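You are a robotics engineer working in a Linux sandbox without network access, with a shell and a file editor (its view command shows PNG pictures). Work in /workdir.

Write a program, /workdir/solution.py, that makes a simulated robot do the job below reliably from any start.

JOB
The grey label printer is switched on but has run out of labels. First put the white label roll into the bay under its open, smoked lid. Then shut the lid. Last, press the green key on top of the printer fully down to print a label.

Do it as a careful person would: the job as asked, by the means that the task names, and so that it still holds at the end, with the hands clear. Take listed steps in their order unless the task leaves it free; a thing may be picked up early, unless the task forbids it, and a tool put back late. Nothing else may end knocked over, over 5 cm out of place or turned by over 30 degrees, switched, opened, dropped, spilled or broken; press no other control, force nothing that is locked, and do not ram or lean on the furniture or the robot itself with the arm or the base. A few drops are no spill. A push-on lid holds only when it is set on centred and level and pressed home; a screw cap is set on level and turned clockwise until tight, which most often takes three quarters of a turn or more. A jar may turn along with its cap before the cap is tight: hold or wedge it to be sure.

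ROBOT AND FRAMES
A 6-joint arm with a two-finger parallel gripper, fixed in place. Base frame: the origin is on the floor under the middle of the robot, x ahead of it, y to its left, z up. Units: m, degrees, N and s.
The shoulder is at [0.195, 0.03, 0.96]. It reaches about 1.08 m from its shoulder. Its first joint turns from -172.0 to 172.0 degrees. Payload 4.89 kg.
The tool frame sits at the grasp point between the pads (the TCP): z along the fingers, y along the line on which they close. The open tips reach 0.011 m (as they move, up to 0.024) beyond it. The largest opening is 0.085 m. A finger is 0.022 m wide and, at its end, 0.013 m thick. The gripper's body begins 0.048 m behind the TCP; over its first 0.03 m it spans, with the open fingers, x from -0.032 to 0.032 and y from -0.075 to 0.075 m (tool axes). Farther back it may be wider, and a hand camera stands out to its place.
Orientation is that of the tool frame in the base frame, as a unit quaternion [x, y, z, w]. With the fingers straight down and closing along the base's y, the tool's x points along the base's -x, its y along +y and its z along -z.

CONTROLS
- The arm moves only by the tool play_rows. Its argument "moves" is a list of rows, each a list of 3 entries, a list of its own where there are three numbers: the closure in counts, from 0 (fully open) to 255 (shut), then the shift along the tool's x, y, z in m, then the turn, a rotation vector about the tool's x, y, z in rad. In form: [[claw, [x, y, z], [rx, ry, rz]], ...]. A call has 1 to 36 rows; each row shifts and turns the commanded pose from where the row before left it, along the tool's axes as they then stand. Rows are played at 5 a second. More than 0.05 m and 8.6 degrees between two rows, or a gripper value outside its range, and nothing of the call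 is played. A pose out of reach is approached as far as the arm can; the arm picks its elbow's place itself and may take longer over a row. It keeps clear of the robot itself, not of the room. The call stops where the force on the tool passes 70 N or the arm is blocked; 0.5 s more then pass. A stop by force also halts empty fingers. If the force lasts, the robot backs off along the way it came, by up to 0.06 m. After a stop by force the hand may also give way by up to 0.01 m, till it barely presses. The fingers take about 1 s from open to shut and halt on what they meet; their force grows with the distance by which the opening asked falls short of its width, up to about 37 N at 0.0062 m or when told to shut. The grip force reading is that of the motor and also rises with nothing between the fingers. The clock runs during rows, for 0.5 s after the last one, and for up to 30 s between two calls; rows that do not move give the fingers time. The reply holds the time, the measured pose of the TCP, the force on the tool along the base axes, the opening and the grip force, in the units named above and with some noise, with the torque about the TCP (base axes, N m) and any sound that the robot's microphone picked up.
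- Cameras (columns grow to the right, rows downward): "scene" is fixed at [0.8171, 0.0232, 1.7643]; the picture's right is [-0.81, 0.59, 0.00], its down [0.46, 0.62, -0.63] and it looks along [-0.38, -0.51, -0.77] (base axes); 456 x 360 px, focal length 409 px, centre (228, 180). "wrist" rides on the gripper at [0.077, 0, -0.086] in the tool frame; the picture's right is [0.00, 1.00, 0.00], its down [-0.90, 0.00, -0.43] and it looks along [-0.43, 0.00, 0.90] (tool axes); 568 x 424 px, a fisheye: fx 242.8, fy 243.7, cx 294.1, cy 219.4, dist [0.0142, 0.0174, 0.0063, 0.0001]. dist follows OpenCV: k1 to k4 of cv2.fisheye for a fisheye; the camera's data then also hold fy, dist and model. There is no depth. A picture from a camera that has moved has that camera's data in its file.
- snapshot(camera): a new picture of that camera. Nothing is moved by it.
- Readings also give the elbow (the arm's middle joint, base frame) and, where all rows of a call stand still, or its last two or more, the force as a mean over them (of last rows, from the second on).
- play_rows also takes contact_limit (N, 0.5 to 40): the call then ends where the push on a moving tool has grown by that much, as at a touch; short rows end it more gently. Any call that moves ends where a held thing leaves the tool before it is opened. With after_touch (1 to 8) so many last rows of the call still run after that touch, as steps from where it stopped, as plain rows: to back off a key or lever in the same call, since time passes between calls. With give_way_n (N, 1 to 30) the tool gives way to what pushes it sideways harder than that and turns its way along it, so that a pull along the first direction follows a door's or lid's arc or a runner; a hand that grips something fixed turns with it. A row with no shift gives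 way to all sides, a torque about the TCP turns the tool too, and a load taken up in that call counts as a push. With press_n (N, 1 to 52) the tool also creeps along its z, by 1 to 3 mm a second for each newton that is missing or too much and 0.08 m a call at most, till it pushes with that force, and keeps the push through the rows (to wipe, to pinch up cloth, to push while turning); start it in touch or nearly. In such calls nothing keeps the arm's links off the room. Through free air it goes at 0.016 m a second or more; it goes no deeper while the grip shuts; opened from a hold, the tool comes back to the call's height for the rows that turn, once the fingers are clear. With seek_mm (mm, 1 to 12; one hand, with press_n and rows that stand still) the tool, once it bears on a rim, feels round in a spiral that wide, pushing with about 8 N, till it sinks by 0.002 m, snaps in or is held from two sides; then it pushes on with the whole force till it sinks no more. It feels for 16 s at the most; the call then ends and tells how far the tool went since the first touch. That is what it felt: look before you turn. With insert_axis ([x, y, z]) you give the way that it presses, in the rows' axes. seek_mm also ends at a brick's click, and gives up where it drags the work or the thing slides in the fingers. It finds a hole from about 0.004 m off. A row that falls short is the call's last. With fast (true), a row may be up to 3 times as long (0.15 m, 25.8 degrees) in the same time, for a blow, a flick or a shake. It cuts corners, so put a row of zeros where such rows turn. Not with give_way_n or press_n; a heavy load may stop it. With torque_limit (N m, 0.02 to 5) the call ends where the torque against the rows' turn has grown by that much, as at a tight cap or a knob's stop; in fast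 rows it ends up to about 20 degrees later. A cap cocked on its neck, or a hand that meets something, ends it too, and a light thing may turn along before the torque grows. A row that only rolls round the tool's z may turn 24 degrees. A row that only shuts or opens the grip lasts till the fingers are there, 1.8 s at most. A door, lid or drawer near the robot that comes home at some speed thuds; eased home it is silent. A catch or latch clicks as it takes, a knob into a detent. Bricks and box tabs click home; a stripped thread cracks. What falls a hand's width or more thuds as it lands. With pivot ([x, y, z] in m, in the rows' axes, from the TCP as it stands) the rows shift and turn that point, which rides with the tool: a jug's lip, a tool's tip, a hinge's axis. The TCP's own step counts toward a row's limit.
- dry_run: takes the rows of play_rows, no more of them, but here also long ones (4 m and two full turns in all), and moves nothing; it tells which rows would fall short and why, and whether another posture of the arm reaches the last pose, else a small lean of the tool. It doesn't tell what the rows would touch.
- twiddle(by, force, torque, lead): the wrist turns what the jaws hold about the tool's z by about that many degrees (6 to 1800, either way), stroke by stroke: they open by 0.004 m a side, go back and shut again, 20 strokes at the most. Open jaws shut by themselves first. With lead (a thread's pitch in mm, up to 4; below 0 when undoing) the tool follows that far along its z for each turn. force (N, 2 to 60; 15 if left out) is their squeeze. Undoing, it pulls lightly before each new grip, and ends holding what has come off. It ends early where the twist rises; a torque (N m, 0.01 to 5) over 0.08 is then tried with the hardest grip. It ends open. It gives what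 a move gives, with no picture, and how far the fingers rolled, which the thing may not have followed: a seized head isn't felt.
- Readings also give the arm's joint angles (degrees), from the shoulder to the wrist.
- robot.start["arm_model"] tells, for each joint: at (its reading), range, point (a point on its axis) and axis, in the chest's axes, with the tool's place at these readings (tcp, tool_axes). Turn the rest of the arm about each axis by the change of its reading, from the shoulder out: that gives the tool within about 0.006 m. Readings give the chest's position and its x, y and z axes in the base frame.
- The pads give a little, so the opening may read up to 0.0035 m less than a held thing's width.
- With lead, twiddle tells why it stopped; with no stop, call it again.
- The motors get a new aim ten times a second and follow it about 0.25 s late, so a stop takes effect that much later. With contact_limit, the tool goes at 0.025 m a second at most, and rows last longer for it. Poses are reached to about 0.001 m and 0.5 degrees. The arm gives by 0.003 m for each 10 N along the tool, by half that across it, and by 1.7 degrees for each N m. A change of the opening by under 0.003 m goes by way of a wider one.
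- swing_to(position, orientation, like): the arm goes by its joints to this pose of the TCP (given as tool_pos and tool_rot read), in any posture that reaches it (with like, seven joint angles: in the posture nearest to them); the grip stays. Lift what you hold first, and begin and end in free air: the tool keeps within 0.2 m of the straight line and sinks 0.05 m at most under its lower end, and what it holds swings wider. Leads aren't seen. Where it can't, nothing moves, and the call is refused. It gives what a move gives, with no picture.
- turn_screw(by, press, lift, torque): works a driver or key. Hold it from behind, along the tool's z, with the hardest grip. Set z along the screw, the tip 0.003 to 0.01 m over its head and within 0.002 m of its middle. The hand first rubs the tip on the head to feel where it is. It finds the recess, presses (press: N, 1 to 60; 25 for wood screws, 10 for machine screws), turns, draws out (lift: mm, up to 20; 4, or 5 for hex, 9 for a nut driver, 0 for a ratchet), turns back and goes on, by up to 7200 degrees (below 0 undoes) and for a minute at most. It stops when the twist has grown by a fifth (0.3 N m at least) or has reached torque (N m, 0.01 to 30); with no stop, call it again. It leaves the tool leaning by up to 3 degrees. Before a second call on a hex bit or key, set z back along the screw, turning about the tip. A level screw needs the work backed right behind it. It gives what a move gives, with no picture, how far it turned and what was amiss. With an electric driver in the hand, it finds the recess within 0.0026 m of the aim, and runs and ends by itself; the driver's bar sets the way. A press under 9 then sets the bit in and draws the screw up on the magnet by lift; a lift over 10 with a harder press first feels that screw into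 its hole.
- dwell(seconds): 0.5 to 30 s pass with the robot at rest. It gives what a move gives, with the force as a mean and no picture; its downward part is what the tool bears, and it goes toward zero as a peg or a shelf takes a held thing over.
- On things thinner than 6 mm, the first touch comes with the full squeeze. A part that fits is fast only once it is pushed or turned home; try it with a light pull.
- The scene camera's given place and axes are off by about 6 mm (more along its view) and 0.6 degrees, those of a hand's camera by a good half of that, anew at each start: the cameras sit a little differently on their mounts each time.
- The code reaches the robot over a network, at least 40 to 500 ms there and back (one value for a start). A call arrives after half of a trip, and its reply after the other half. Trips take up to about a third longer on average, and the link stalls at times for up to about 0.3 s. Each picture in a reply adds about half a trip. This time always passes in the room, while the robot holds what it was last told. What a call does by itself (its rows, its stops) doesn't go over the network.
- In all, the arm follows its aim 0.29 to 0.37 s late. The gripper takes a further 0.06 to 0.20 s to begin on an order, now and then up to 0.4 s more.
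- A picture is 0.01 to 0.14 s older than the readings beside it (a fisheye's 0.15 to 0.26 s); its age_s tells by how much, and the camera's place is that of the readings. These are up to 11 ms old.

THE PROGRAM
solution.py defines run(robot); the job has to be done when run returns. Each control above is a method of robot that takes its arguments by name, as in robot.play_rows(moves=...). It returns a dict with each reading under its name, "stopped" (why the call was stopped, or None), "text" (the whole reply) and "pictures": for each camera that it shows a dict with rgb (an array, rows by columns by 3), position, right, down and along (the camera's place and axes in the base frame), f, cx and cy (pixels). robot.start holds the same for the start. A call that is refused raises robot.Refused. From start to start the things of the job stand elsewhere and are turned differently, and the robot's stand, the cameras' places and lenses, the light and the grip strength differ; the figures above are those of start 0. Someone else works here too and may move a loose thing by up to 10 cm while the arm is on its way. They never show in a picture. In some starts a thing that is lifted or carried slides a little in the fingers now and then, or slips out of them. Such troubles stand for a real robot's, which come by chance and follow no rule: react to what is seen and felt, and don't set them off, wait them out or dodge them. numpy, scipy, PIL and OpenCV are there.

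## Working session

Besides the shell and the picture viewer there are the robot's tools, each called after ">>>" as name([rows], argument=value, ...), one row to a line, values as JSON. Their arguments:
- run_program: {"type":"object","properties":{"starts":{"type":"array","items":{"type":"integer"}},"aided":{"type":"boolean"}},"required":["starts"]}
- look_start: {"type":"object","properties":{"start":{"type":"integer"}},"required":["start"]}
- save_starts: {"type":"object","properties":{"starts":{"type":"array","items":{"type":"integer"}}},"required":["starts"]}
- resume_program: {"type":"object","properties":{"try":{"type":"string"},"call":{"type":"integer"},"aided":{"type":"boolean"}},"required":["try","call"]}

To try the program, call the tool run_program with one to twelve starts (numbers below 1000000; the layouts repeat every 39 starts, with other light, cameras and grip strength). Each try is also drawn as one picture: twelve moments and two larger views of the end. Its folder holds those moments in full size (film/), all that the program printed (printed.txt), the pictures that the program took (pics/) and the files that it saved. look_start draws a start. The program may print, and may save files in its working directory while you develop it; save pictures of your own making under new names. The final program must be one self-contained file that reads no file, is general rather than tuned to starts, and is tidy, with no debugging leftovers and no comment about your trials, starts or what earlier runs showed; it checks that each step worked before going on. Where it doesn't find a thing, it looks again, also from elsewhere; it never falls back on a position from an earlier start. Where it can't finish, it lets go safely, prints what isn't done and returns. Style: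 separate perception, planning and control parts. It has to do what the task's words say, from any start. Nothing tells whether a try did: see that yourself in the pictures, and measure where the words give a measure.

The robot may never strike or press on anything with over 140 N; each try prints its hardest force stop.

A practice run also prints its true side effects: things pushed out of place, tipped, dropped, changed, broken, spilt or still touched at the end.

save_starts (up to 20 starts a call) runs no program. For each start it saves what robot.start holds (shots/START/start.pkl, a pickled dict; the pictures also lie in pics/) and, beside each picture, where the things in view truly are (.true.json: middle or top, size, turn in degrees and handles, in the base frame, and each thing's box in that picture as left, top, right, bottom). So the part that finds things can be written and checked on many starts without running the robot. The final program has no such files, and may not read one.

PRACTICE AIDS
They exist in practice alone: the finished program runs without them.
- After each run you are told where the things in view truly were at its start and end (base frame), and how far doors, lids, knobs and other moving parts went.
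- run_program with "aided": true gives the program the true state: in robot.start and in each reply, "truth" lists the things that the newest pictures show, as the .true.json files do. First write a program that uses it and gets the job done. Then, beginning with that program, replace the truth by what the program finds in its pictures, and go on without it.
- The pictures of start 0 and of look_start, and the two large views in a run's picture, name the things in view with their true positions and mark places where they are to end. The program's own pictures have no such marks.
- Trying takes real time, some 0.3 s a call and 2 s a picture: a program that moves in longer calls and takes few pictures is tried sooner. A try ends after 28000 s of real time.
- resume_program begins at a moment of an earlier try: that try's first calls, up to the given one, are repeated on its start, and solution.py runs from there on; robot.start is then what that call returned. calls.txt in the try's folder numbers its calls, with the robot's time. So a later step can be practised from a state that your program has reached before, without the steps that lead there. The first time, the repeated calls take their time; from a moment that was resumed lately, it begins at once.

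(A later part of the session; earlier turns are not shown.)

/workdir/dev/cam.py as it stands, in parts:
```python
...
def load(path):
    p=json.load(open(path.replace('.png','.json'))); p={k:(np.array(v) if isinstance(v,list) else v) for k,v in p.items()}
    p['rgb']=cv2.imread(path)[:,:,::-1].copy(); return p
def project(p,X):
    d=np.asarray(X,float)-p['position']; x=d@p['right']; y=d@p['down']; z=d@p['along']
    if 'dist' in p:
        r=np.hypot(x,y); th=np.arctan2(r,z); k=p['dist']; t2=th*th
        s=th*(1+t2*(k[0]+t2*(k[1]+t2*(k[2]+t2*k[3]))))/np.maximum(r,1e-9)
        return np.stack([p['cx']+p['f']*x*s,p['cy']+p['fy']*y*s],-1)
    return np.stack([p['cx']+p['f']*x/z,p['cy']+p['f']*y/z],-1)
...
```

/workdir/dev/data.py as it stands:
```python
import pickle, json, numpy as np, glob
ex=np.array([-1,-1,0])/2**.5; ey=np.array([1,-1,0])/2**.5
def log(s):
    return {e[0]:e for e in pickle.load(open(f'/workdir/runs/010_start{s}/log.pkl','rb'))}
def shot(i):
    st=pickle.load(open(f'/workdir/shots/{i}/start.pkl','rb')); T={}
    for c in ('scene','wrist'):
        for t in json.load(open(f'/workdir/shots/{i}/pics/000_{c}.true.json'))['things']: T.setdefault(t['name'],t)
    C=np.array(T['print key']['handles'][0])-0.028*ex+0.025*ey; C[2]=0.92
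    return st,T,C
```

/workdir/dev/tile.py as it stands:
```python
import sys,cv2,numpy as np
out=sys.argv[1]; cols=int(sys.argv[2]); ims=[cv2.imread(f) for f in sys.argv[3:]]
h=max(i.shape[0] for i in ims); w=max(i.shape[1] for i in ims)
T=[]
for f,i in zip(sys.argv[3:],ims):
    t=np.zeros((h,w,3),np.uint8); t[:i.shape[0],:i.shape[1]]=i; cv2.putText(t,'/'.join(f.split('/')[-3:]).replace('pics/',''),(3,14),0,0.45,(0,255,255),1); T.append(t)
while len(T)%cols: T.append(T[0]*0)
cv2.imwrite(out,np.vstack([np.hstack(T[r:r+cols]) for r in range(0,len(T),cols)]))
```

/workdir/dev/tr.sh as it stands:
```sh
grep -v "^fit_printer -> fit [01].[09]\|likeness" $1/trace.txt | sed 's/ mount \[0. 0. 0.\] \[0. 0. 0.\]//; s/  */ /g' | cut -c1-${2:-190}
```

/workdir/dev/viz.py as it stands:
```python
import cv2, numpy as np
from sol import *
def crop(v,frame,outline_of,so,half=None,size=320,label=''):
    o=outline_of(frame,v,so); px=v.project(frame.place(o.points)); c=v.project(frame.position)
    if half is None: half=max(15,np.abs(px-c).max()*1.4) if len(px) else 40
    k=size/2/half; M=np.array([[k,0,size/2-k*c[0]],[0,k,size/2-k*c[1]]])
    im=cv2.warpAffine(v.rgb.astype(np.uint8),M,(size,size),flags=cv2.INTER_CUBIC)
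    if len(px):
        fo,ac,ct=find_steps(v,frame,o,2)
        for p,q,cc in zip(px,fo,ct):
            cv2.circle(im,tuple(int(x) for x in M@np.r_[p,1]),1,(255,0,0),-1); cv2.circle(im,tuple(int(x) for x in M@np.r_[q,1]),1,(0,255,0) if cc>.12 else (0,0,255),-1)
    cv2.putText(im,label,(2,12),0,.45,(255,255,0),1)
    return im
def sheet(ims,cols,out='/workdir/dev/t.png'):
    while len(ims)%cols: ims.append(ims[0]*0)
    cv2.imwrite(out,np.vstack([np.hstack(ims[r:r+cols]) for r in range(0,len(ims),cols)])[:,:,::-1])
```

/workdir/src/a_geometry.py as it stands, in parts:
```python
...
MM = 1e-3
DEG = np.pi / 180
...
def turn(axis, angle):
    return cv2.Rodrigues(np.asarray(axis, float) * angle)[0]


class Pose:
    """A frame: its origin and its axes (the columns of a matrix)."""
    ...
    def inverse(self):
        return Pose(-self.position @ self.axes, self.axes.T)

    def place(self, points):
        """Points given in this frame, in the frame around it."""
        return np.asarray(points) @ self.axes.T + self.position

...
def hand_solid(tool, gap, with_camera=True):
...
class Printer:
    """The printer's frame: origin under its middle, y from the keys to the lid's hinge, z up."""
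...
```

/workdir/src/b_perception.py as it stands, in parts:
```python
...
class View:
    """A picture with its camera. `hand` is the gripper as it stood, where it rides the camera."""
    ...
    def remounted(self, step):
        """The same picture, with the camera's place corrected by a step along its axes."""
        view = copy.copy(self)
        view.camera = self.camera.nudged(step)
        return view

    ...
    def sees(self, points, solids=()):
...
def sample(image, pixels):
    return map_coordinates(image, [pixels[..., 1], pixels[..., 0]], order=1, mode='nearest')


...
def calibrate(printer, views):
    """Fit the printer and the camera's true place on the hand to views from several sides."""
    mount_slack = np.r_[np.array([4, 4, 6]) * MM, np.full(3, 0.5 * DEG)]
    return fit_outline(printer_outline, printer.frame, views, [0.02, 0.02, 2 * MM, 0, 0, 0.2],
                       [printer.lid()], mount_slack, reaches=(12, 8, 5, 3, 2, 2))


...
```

>>> run_program(starts=[19,29,38])

```text
start 19: the program ran to its end; ended at 966 s after 258 calls; force stops 0; side effects: none; picture: runs/014_start19/film.png
truly, at the start (base frame, m): label roll middle [0.604, -0.602, 0.945], turned -13.0 degrees; label printer lid middle [0.488, -0.629, 1.048], turned to 95.0 degrees (shut 0.0, open 105.0); print key middle [0.376, -0.557, 1.0], slid to -0.0 (shut 0.0, open 0.002)
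truly, at the end (base frame, m): label roll middle [0.697, -0.642, 0.946], turned -27.0 degrees; roll bay top [0.449, -0.59, 0.932], turned -135.0 degrees; label printer lid middle [0.488, -0.629, 1.048], turned to 95.0 degrees (shut 0.0, open 105.0); print key middle [0.376, -0.557, 1.0], slid to -0.0 (shut 0.0, open 0.002); label printer switch middle [0.41, -0.523, 1.004], slid to 0.012 (shut 0.0, open 0.012); label printer middle [0.414, -0.555, 0.959], turned -135.0 degrees; square sticky note pack middle [0.485, -0.756, 0.925], turned -102.0 degrees; square sticky note pack middle [0.39, -0.839, 0.925], turned -156.0 degrees; gel pen middle [0.662, -0.786, 0.991], turned -41.0 degrees; gel pen middle [0.642, -0.806, 0.991], turned 6.0 degrees; gel pen middle [0.702, -0.747, 0.991], turned -135.0 degrees; gel pen middle [0.603, -0.846, 0.991], turned 100.0 degrees; barcode reader switch middle [0.704, -0.431, 0.962], slid to 0.0 (shut 0.0, open 0.012); barcode reader middle [0.725, -0.52, 0.961], turned -135.0 degrees; gel pen middle [0.704, -0.789, 0.991], turned -166.0 degrees; gel pen middle [0.645, -0.848, 0.991], turned -25.0 degrees
truly, parts that move: label printer lid turns from 0 (shut) to 105 (open) degrees: 95 at the start, 95 to 95 on the way, 95 at the end; print key slides from 0 (shut) to 2 (open) mm: -0 at the start, -0 to -0 on the way, -0 at the end; label printer switch slides from 0 (shut) to 12 (open) mm: 12 at the start, 12 to 12 on the way, 12 at the end; barcode reader switch slides from 0 (shut) to 12 (open) mm: 0 at the start, 0 to 0 on the way, 0 at the end
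Setback: the fingers did not get round the roll.
Setback: the roll was not where it was expected.
Setback: the roll was not where it was expected.
Setback: the roll was not where it was expected.
Setback: the roll was not where it was expected.
Setback: the roll was not where it was expected.
Setback: the roll was not where it was expected.
Setback: the roll was not where it was expected.
Setback: the roll was not where it was expected.
Setback: the roll was not where it was expected.
Not done: put the roll into the bay; shut the lid; press the print key.

start 29: the program ran to its end; ended at 163 s after 69 calls; force stops 0; side effects: none; picture: runs/014_start29/film.png
truly, at the start (base frame, m): label roll middle [0.672, -0.599, 0.945], turned 73.0 degrees; roll bay top [0.52, -0.59, 0.932], turned -135.0 degrees; label printer lid middle [0.559, -0.629, 1.048], turned to 95.0 degrees (shut 0.0, open 105.0); print key middle [0.447, -0.557, 1.0], slid to -0.0 (shut 0.0, open 0.002)
truly, at the end (base frame, m): label printer lid middle [0.522, -0.593, 1.003], turned to -0.0 degrees (shut 0.0, open 105.0); print key middle [0.447, -0.557, 1.0], slid to -0.0 (shut 0.0, open 0.002); label printer switch middle [0.481, -0.523, 1.004], slid to 0.012 (shut 0.0, open 0.012); label printer middle [0.484, -0.555, 0.959], turned -135.0 degrees; square sticky note pack middle [0.556, -0.756, 0.925], turned -102.0 degrees; square sticky note pack middle [0.461, -0.839, 0.925], turned -156.0 degrees; gel pen middle [0.733, -0.786, 0.991], turned -41.0 degrees; gel pen middle [0.713, -0.806, 0.991], turned 6.0 degrees; gel pen middle [0.772, -0.747, 0.991], turned -135.0 degrees; gel pen middle [0.673, -0.846, 0.991], turned 100.0 degrees; barcode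 reader switch middle [0.775, -0.431, 0.962], slid to 0.0 (shut 0.0, open 0.012); barcode reader middle [0.796, -0.52, 0.961], turned -135.0 degrees; gel pen middle [0.775, -0.789, 0.991], turned -166.0 degrees; gel pen middle [0.716, -0.848, 0.991], turned -25.0 degrees; gel pen middle [0.795, -0.769, 0.991], turned 147.0 degrees; gel pen middle [0.696, -0.868, 0.991], turned 22.0 degrees
truly, parts that move: label printer lid turns from 0 (shut) to 105 (open) degrees: 95 at the start, -0 to 95 on the way, -0 at the end; print key slides from 0 (shut) to 2 (open) mm: -0 at the start, -0 to 2 on the way, -0 at the end; label printer switch slides from 0 (shut) to 12 (open) mm: 12 at the start, 12 to 12 on the way, 12 at the end; barcode reader switch slides from 0 (shut) to 12 (open) mm: 0 at the start, 0 to 0 on the way, 0 at the end
Done.

start 38: the program ran to its end; ended at 162 s after 67 calls; force stops 0; side effects: none; picture: runs/014_start38/film.png
truly, at the start (base frame, m): label roll middle [0.685, -0.578, 0.945], turned 162.0 degrees; roll bay top [0.52, -0.59, 0.932], turned -135.0 degrees; label printer lid middle [0.559, -0.629, 1.048], turned to 95.0 degrees (shut 0.0, open 105.0); print key middle [0.447, -0.557, 1.0], slid to -0.0 (shut 0.0, open 0.002)
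truly, at the end (base frame, m): label printer lid middle [0.522, -0.593, 1.003], turned to -0.0 degrees (shut 0.0, open 105.0); print key middle [0.447, -0.557, 1.0], slid to -0.0 (shut 0.0, open 0.002); label printer switch middle [0.481, -0.523, 1.004], slid to 0.012 (shut 0.0, open 0.012); label printer middle [0.484, -0.555, 0.959], turned -135.0 degrees; square sticky note pack middle [0.556, -0.756, 0.925], turned -102.0 degrees; pen cap middle [0.713, -0.806, 1.049], turned 6.0 degrees; pen cap middle [0.733, -0.786, 1.049], turned -41.0 degrees; pen cap middle [0.772, -0.747, 1.049], turned -135.0 degrees; pen cap middle [0.673, -0.845, 1.049], turned 100.0 degrees; square sticky note pack middle [0.461, -0.839, 0.925], turned -156.0 degrees; gel pen middle [0.733, -0.786, 0.991], turned -41.0 degrees; gel pen middle [0.713, -0.806, 0.991], turned 6.0 degrees; gel pen middle [0.772, -0.747, 0.991], turned -135.0 degrees; gel pen middle [0.673, -0.846, 0.991], turned 100.0 degrees; barcode reader switch middle [0.775, -0.431, 0.962], slid to 0.0 (shut 0.0, open 0.012); barcode reader middle [0.796, -0.52, 0.961], turned -135.0 degrees
truly, parts that move: label printer lid turns from 0 (shut) to 105 (open) degrees: 95 at the start, -0 to 95 on the way, -0 at the end; print key slides from 0 (shut) to 2 (open) mm: -0 at the start, -0 to 2 on the way, -0 at the end; label printer switch slides from 0 (shut) to 12 (open) mm: 12 at the start, 12 to 12 on the way, 12 at the end; barcode reader switch slides from 0 (shut) to 12 (open) mm: 0 at the start, 0 to 0 on the way, 0 at the end
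Done.
```

```bash
cd /workdir; sh dev/tr.sh runs/014_start19 150 | grep -v "^fit_printer\|^search_roll" | sed -n '/== find_roll/,$p' | head -75; ls runs/014_start19/pics | grep png | head -30| tr '\n' ' '; sh dev/tr.sh runs/014_start29 150 | grep "^grasp\|REFU";  sh dev/tr.sh runs/014_start38 150 | grep "^grasp\|REFU"
```

```text
== find_roll
route [ 0.6 45.9 256. ] h0 l0 | [-102.1 131.2 256. ] h-180 l0
 play n33 t60 at [-102.3 131.7 255.3] h-180 l0 err [ 0.5 -0.2 -0.7] F[ 0.4 0.1 -0.2] gap85.2 
track_roll -> pose [ 602.8 -601.4 945.9] yaw -13.3 (0.1s)
== reach_for
route [-118.1 157.3 258.9] h122 l18 | [-118.1 157.3 126.1] h122 l18
 play n50 t74 at [-118.5 157.6 127.2] h122 l18 err [0.5 0.1 1.1] F[-0.4 0. 0.4] gap85.2 
grasp [-108.9 163. 51.7] h122 l18 xz0.3 gap63 w43 roll [-101.8 167.5 26.1] (1.6s)
 play n1 t76 at [-118.5 157.6 127.2] h122 l18 err [0.5 0.1 1.1] F[0.2 0.3 0.4] gap63.1 
track_roll -> pose [ 603.1 -601.9 946. ] yaw -13.8 (0.1s)
route [-118.2 158. 126.1] h121 l18
 play n4 t80 at [-118.5 158.6 126.2] h121 l18 err [ 0.7 -0.2 0.1] F[-0.5 -0.8 0.1] gap63.1 
grasp [-108.9 163.6 51.8] h121 l18 xz0.3 gap63 w43 roll [-101.8 168. 26.1] (1.1s)
 play n20 {'contact_limit': 3} t85 at [-109.2 164. 52.4] h121 l18 err [ 0.5 -0. 0.6] F[-0.6 0. -0.6] gap63.1 
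 play n2 t87 at [-109.3 164.1 52.4] h121 l18 err [ 0.6 -0. 0.6] F[ 0.1 -0.5 0.7] gap63.1 
track_roll -> pose [ 691.7 -642.1 951.4] yaw 153.3 (2.9s)
 play n10 t93 at [-118.4 158.3 126.5] h121 l18 err [ 0.4 -0.1 0.4] F[-0.2 -0.6 -0.9] gap63.1 
track_roll -> pose [ 696.5 -642. 945.9] yaw -26.9 (1.5s)
route [-163.7 254.4 130.2] h108 l26
 play n8 t100 at [-163. 254.3 130.3] h109 l26 err [-0.5 -0.4 0.1] F[ 0.6 0.3 -0.5] gap63.1 
grasp [-150.2 258.8 50.6] h108 l24 xz0.4 gap63 w43 roll [-139.8 262.3 26. ] (2.1s)
track_roll -> pose [ 696.5 -641.2 946.2] yaw -27.1 (0.1s)
route [-164.4 253.8 130.2] h108 l26
 play n3 t105 at [-164. 253.4 131.2] h108 l26 err [-0.5 0. 1. ] F[ 0.1 -0.7 -0.4] gap63.1 
grasp [-150.8 258.3 50.9] h108 l24 xz0.4 gap63 w43 roll [-140.4 261.7 26.3] (2.1s)
 play n22 {'contact_limit': 3} t108 at [-164.6 253.9 102. ] h108 l25 err [ 6.7 12.8 51.1] F[-0.4 1.1 2.5] gap63.1 stopped in row 10: the force on the 
 play n9 t111 at [-164. 254.4 129.3] h108 l25 err [ 0.2 -0.7 -0.9] F[ 0.2 -0.3 0.3] gap63.1 
track_roll -> pose [ 696.2 -641.5 946.4] yaw -27.1 (0.1s)
route [-179.4 248.8 126.2] h108 l42
 play n8 t119 at [-179.9 248.7 126.4] h108 l42 err [0.3 0.4 0.2] F[-0.1 0.4 -0.3] gap63.1 
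grasp [-157.1 256. 46.6] h108 l42 xz0.7 gap63 w43 roll [-140. 261.7 26.5] (4.8s)
track_roll -> pose [ 696.7 -641.2 946.3] yaw -27.2 (0.1s)
route [-180. 249. 126.2] h108 l42
 play n3 t127 at [-180.9 248.6 126.2] h108 l42 err [ 0.4 0.9 -0. ] F[0.1 0.4 0.8] gap63.1 
grasp [-157.8 256.2 46.5] h108 l42 xz0.7 gap63 w43 roll [-140.6 261.8 26.5] (5.1s)
 play n23 {'contact_limit': 3} t130 at [-180.7 248.7 103. ] h108 l42 err [11. 21.5 56.5] F[ 0.2 -0.6 0.1] gap63.1 stopped in row 8: the force on the t
 play n10 t133 at [-178.3 248.7 126.4] h108 l42 err [-1.4 -1. 0.2] F[ 0.8 -0.3 -0.2] gap63.1 
 play n4 t134 at [-181.3 248.8 126.5] h108 l42 err [0.8 1.1 0.3] F[-1. -0.7 1. ] gap63.1 
track_roll -> pose [ 696.8 -641.3 946.3] yaw -27.3 (0.1s)
route [-191.7 245.5 123.9] h108 l60
 play n8 t148 at [-193.3 245.8 123.9] h108 l60 err [1.4 0.9 0. ] F[0.1 0.8 0.8] gap63.1 
 play n4 t150 at [-190.9 245.2 124.1] h108 l60 err [-0.7 -0.3 0.2] F[ 0.6 -0.2 -0.2] gap63.1 
grasp [-162.8 254.8 39.9] h108 l60 xz0.9 gap63 w43 roll [-140.6 262. 26.4] (9.6s)
track_roll -> pose [ 697. -640.6 946.3] yaw -27.3 (0.1s)
route [-192.3 245. 123.9] h108 l60
 play n3 t162 at [-192.1 244.7 123.2] h108 l60 err [-0.3 0.1 -0.7] F[0. 0.1 0.4] gap63.1 
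grasp [-163.5 254.4 39.9] h108 l60 xz0.9 gap63 w43 roll [-141.2 261.6 26.4] (9.5s)
 play n27 {'contact_limit': 3} t165 at [-192.1 245.2 100.2] h108 l60 err [13.8 26.7 60.3] F[-0.5 0.9 -0.1] gap63.1 stopped in row 9: the force on the 
 play n12 t168 at [-192.4 244.8 123.8] h108 l60 err [-0. 0.2 -0. ] F[ 0. -1. 0.3] gap63.1 
track_roll -> pose [ 697.1 -640.4 946.3] yaw -27.5 (0.1s)
!! reach_for the fingers did not get round the roll
!! load_roll the fingers did not get round the roll
== get_clear
 play n9 t172 at [-245.6 227.3 156.9] h108 l60 err [-0.4 0.1 0.6] F[ 0.4 1.1 -0.8] gap63.1 
== load_roll
 play n1 t176 at [-245.5 227.4 156.8] h108 l60 err [ 0. -0.1 -0.1] F[ 0.3 -0.3 0.5] gap85.1 
route [-245.6 227.3 216.8] h108 l60 | [ 0.7 46. 212.5] h0 l0
 play n26 t183 at [ -0.3 47.1 211.7] h0 l0 err [ 1.5 -0.1 -0.8] F[0.1 0.5 0.4] gap85.1 
 play n4 t185 at [ 0.7 45.9 213.6] h0 l0 err [-0. 0.1 1.1] F[-0.1 -0.4 -0.3] gap85.1 
roll_in_bay -> False (1.3s)
== find_roll
route [ 0.9 46.1 256. ] h-0 l0 | [ 6.4 25.3 311.3] h-12 l0
 play n12 t195 at [ 7.1 24.6 311.6] h-12 l0 err [-0.9 0. 0.3] F[ 0.9 0.6 -0.5] gap85.1 
route [277.4 120.4 270.3] h0 l24
 play n13 t204 at [277.5 119.7 271.4] h-0 l24 err [-0.6 0.4 1.1] F[-0.3 0.3 -0.2] gap85.1 
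track_roll -> pose [ 312.3 -924. 948.4] yaw 67.2 (1.6s)
== reach_for
route [343.7 163.2 271.1] h-158 l41 | [343.7 163.2 129.6] h-158 l33
 play n33 t219 at [344.3 161.9 130.5] h-158 l33 err [-1.4 0.5 0.9] F[-0.2 -0.4 1. ] gap85.1 
 play n4 t221 at [343.4 163.5 128.2] h-158 l33 err [ 0.3 -0. -1.4] F[-0.8 1. -0.2] gap85.1 
grasp [337. 179.4 51.9] h-158 l30 xz0.5 gap63 w43 roll [331.8 191.9 28.5] (4.6s)
 play n1 t222 at [343.4 163.5 128.4] h-158 l33 err [ 0.3 -0. -1.2] F[-0.2 -0.7 -0.1] gap63.3 
track_roll -> None (5.9s)
!! reach_for the roll was not where it was expected
!! load_roll the roll was not where it was expected
000_scene.png 000_wrist.png 004_wrist.png 009_wrist.png 013_wrist.png 017_wrist.png 021_wrist.png 024_wrist.png 029_wrist.png 036_wrist.png 042_wrist.png 045_wrist.png 049_wrist.png 055_wrist.png 059_wrist.png 067_wrist.png 072_wrist.png 078_wrist.png 087_wrist.png 088_scene.png 091_wrist.png 095_wrist.png 101_wrist.png 110_wrist.png 111_scene.png 114_wrist.png 119_wrist.png 125_wrist.png 131_wrist.png 135_wrist.png grasp [-100.7 163.6 53.2] h-153 l0 xz0.0 gap63 w43 roll [-100.7 163.6 26.2] (1.5s)
grasp [-100.5 164.1 53.5] h-152 l0 xz0.0 gap63 w43 roll [-100.5 164.1 26.5] (1.5s)
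grasp [-124.5 158. 52.9] h-63 l0 xz0.0 gap63 w43 roll [-124.5 158. 25.9] (1.3s)
grasp [-124.9 157.9 53.1] h-63 l0 xz0.0 gap63 w43 roll [-124.9 157.9 26.1] (1.4s)
```

```bash
cd /workdir; P=runs/014_start19/pics; python3 dev/tile.py /tmp/a.png 3 $P/049_wrist.png $P/088_scene.png $P/091_wrist.png $P/095_wrist.png $P/101_wrist.png $P/004_wrist.png; grep -n "likeness 0.[6-9]\|likeness 1\|search_roll" runs/014_start19/trace.txt | sed -n 22,45p | cut -c1-150
```

```text
100:    likeness 0.82 n80 pose [ 697.1 -640.4  946.3] yaw -27.5
114:search_roll -> [[0.39, pose [ 337.4 -895.8  941.1] yaw 0.0 UP], [0.33, pose [ 467.3 -960.1  945.5] yaw 163.0], [0.26, pose [ 418.  -814.9  941.2] 
117:    likeness 0.68 n84 pose [ 915.1 -588.6  945.4] yaw 43.3
118:    likeness 0.65 n82 pose [ 239.9 -859.4  946. ] yaw 135.9
119:    likeness 0.73 n66 pose [ 305.1 -913.1  945.8] yaw 146.5
120:search_roll -> [[0.73, pose [ 305.1 -913.1  945.8] yaw 146.5], [0.68, pose [ 915.1 -588.6  945.4] yaw 43.3], [0.65, pose [ 239.9 -859.4  946. ] ya
124:    likeness 0.61 n84 pose [ 230.3 -878.2  945.7] yaw 136.6
125:    likeness 0.83 n84 pose [ 312.3 -924.   948.4] yaw 67.2
126:search_roll -> [[0.83, pose [ 312.3 -924.   948.4] yaw 67.2], [0.61, pose [ 230.3 -878.2  945.7] yaw 136.6]] (1.5s)
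135:search_roll -> [[0.47, pose [ 328.7 -930.9  946.5] yaw 61.3], [0.40, pose [ 378.1 -837.9  948.1] yaw 23.9]] (1.3s)
138:search_roll -> [[0.47, pose [ 325.8 -930.6  956.5] yaw 61.6], [0.45, pose [ 375.1 -841.3  956.9] yaw 23.9]] (1.5s)
140:    likeness 0.64 n78 pose [ 371.7 -862.3  986. ] yaw 114.1
141:search_roll -> [[0.64, pose [ 371.7 -862.3  986. ] yaw 114.1], [0.57, pose [ 309.6 -930.4  992.5] yaw 152.5]] (1.5s)
142:    likeness 0.65 n78 pose [ 309.7 -927.7 1018.5] yaw 61.8
144:search_roll -> [[0.65, pose [ 309.7 -927.7 1018.5] yaw 61.8], [0.58, pose [ 355.4 -870.  1017. ] yaw 113.8]] (1.5s)
158:search_roll -> [[0.37, pose [ 337.4 -895.8  941.1] yaw 0.0 UP], [0.33, pose [ 467.3 -960.1  945.4] yaw 163.0], [0.26, pose [ 418.  -814.9  941.2] 
161:    likeness 0.65 n84 pose [ 916.2 -588.7  945.3] yaw 45.2
162:    likeness 0.67 n84 pose [ 240.9 -862.6  945.8] yaw 136.2
163:    likeness 0.78 n63 pose [ 882.7 -624.7  945.5] yaw 45.3
164:    likeness 0.75 n66 pose [ 305.  -913.7  945.8] yaw 147.5
165:search_roll -> [[0.78, pose [ 882.7 -624.7  945.5] yaw 45.3], [0.75, pose [ 305.  -913.7  945.8] yaw 147.5], [0.67, pose [ 240.9 -862.6  945.8] ya
169:    likeness 0.77 n82 pose [ 884.1 -620.8  945.2] yaw 47.6
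170:    likeness 0.77 n82 pose [ 883.8 -620.5  945.6] yaw 47.6
171:    likeness 0.86 n84 pose [ 695.7 -640.1  945.6] yaw 152.4
```

View /tmp/a.png

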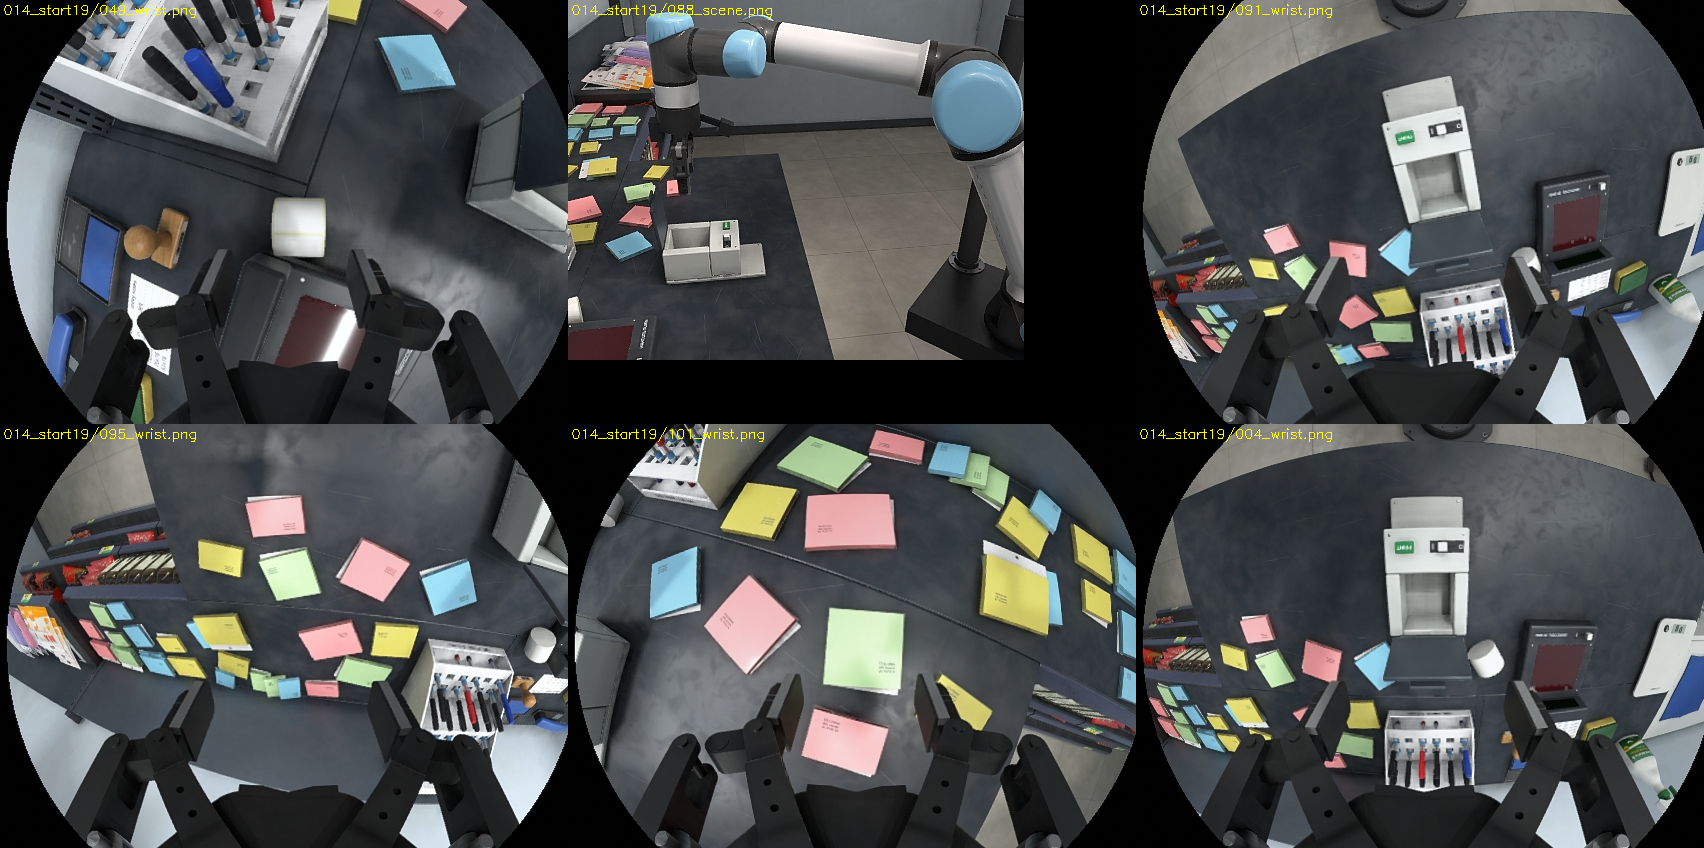

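```bash
cd /workdir/dev; grep calibrate ../runs/014_start{19,29,38}/trace.txt; cat > runs.py <<'E'
from t1 import *
from cam import load
import glob,re,os
def run_views(run):
    """calibrated wrist views of a run, with printer"""
    d=f'/workdir/runs/{run}'; tr=open(d+'/trace.txt').read()
    m=re.search(r'calibrate -> fit \S+ \S+ \[(.*?)\]',tr); C=np.array(m.group(1).split(),float)*MM
    fs=sorted(glob.glob(d+'/pics/*_wrist.png')); pics=[load(f) for f in fs]
    p0=pics[0]; s=int(run.split('start')[1]); 
    c0=View(p0).camera; camrel=Pose([.077,0,-.086],np.diag([-1,1,-1]).T@c0.axes)
    V=[View(p) for p in pics]
    for v in V: v.hand=hand_solid(v.camera@camrel.inverse(),.085,False)
    f=calibrate(Printer(Pose(C,turn(Z,-135*DEG))),V[1:6])
    return Printer(f.frame),[v.remounted(f.mount) for v in V],fs
E
cat > t14.py <<'E'
from runs import *
import viz
def relief(views,level,middle,half,solids):
    heights=np.arange(0,232,6)*MM; scores=[]
    for h in heights:
        feats=[];seen=[]
        for v in views:
            ticks=np.arange(-half,half,3*MM); xs,ys=np.meshgrid(middle[0]+ticks,middle[1]+ticks); pts=np.dstack([xs,ys,np.full_like(xs,level+h)])
            px=v.project(pts); g=np.log(sample(v.grey,px)+20).astype(np.float32)
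            ok=sample(v.mask,px)>.9
            feats.append(np.dstack(np.gradient(g))*ok[...,None]); seen.append(ok)
        feats=np.array(feats); n=np.sum(seen,0)
        box=lambda a: cv2.GaussianBlur(a.astype(np.float32),(0,0),1.6)
        en=np.array([box((f**2).sum(2)) for f in feats]); feats=feats/np.sqrt(en+.02**2)[...,None]
        cross=box((feats.sum(0)**2).sum(2)-(feats**2).sum((0,3)))
        scores.append(cross/np.maximum(n*(n-1),6))
    scores=np.array(scores); return pts,heights[scores.argmax(0)],scores.max(0)
ims=[]
for run in sys.argv[1:]:
    P,V,fs=run_views(run); views=V[1:6]+[V[7]]
    for v in views:
        v.grey=cv2.GaussianBlur(v.rgb.mean(2),(0,0),.8)
        u,w=np.meshgrid(np.arange(568),np.arange(424)); pic=v.picture; pts=np.dstack([(u-pic['cx'])/pic['f'],(w-pic['cy'])/pic['fy']]).reshape(-1,2)
        r=np.linalg.norm(pts,axis=1,keepdims=True)+1e-9; rays=np.column_stack([pts/r*np.sin(r),np.cos(r)])
        v.mask=v.sees(v.camera.place(rays*.3)).reshape(424,568).astype(np.float32)
    t=time.time(); pts,H,S=relief(views,P.level,P.frame.place([-.12,.15,0]),.3,[]); print(time.time()-t)
    im=cv2.applyColorMap(np.uint8(H/.23*255),cv2.COLORMAP_TURBO)[:,:,::-1]*(S>.6)[...,None]
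    plan=np.uint8(sample(views[0].grey,views[0].project(pts-[0,0,.228])))
    ims+=[cv2.resize(np.dstack([plan]*3),None,fx=2,fy=2),cv2.resize(np.uint8(im),None,fx=2,fy=2,interpolation=0)]
viz.sheet(ims,4)
E
python3 t14.py 014_start19 014_start29 014_start38 012_start0
```

```text
../runs/014_start19/trace.txt:calibrate -> fit 1.00 n1086 [ 412.6 -554.1  919.9] mount [ 2.1 -0.9 -5.6] [-0.6  0.   0.3] (0.6s)
../runs/014_start29/trace.txt:calibrate -> fit 1.00 n1056 [ 483.7 -555.2  919.5] mount [-0.7  0.2 -0.7] [0.1 0.3 0.6] (0.4s)
../runs/014_start38/trace.txt:calibrate -> fit 1.00 n1062 [ 484.5 -556.3  919.5] mount [ 2.  -0.7  7. ] [ 0.4 -0.1  0. ] (0.6s)
5.823892116546631
6.2477216720581055
5.885432720184326
7.466524600982666
```

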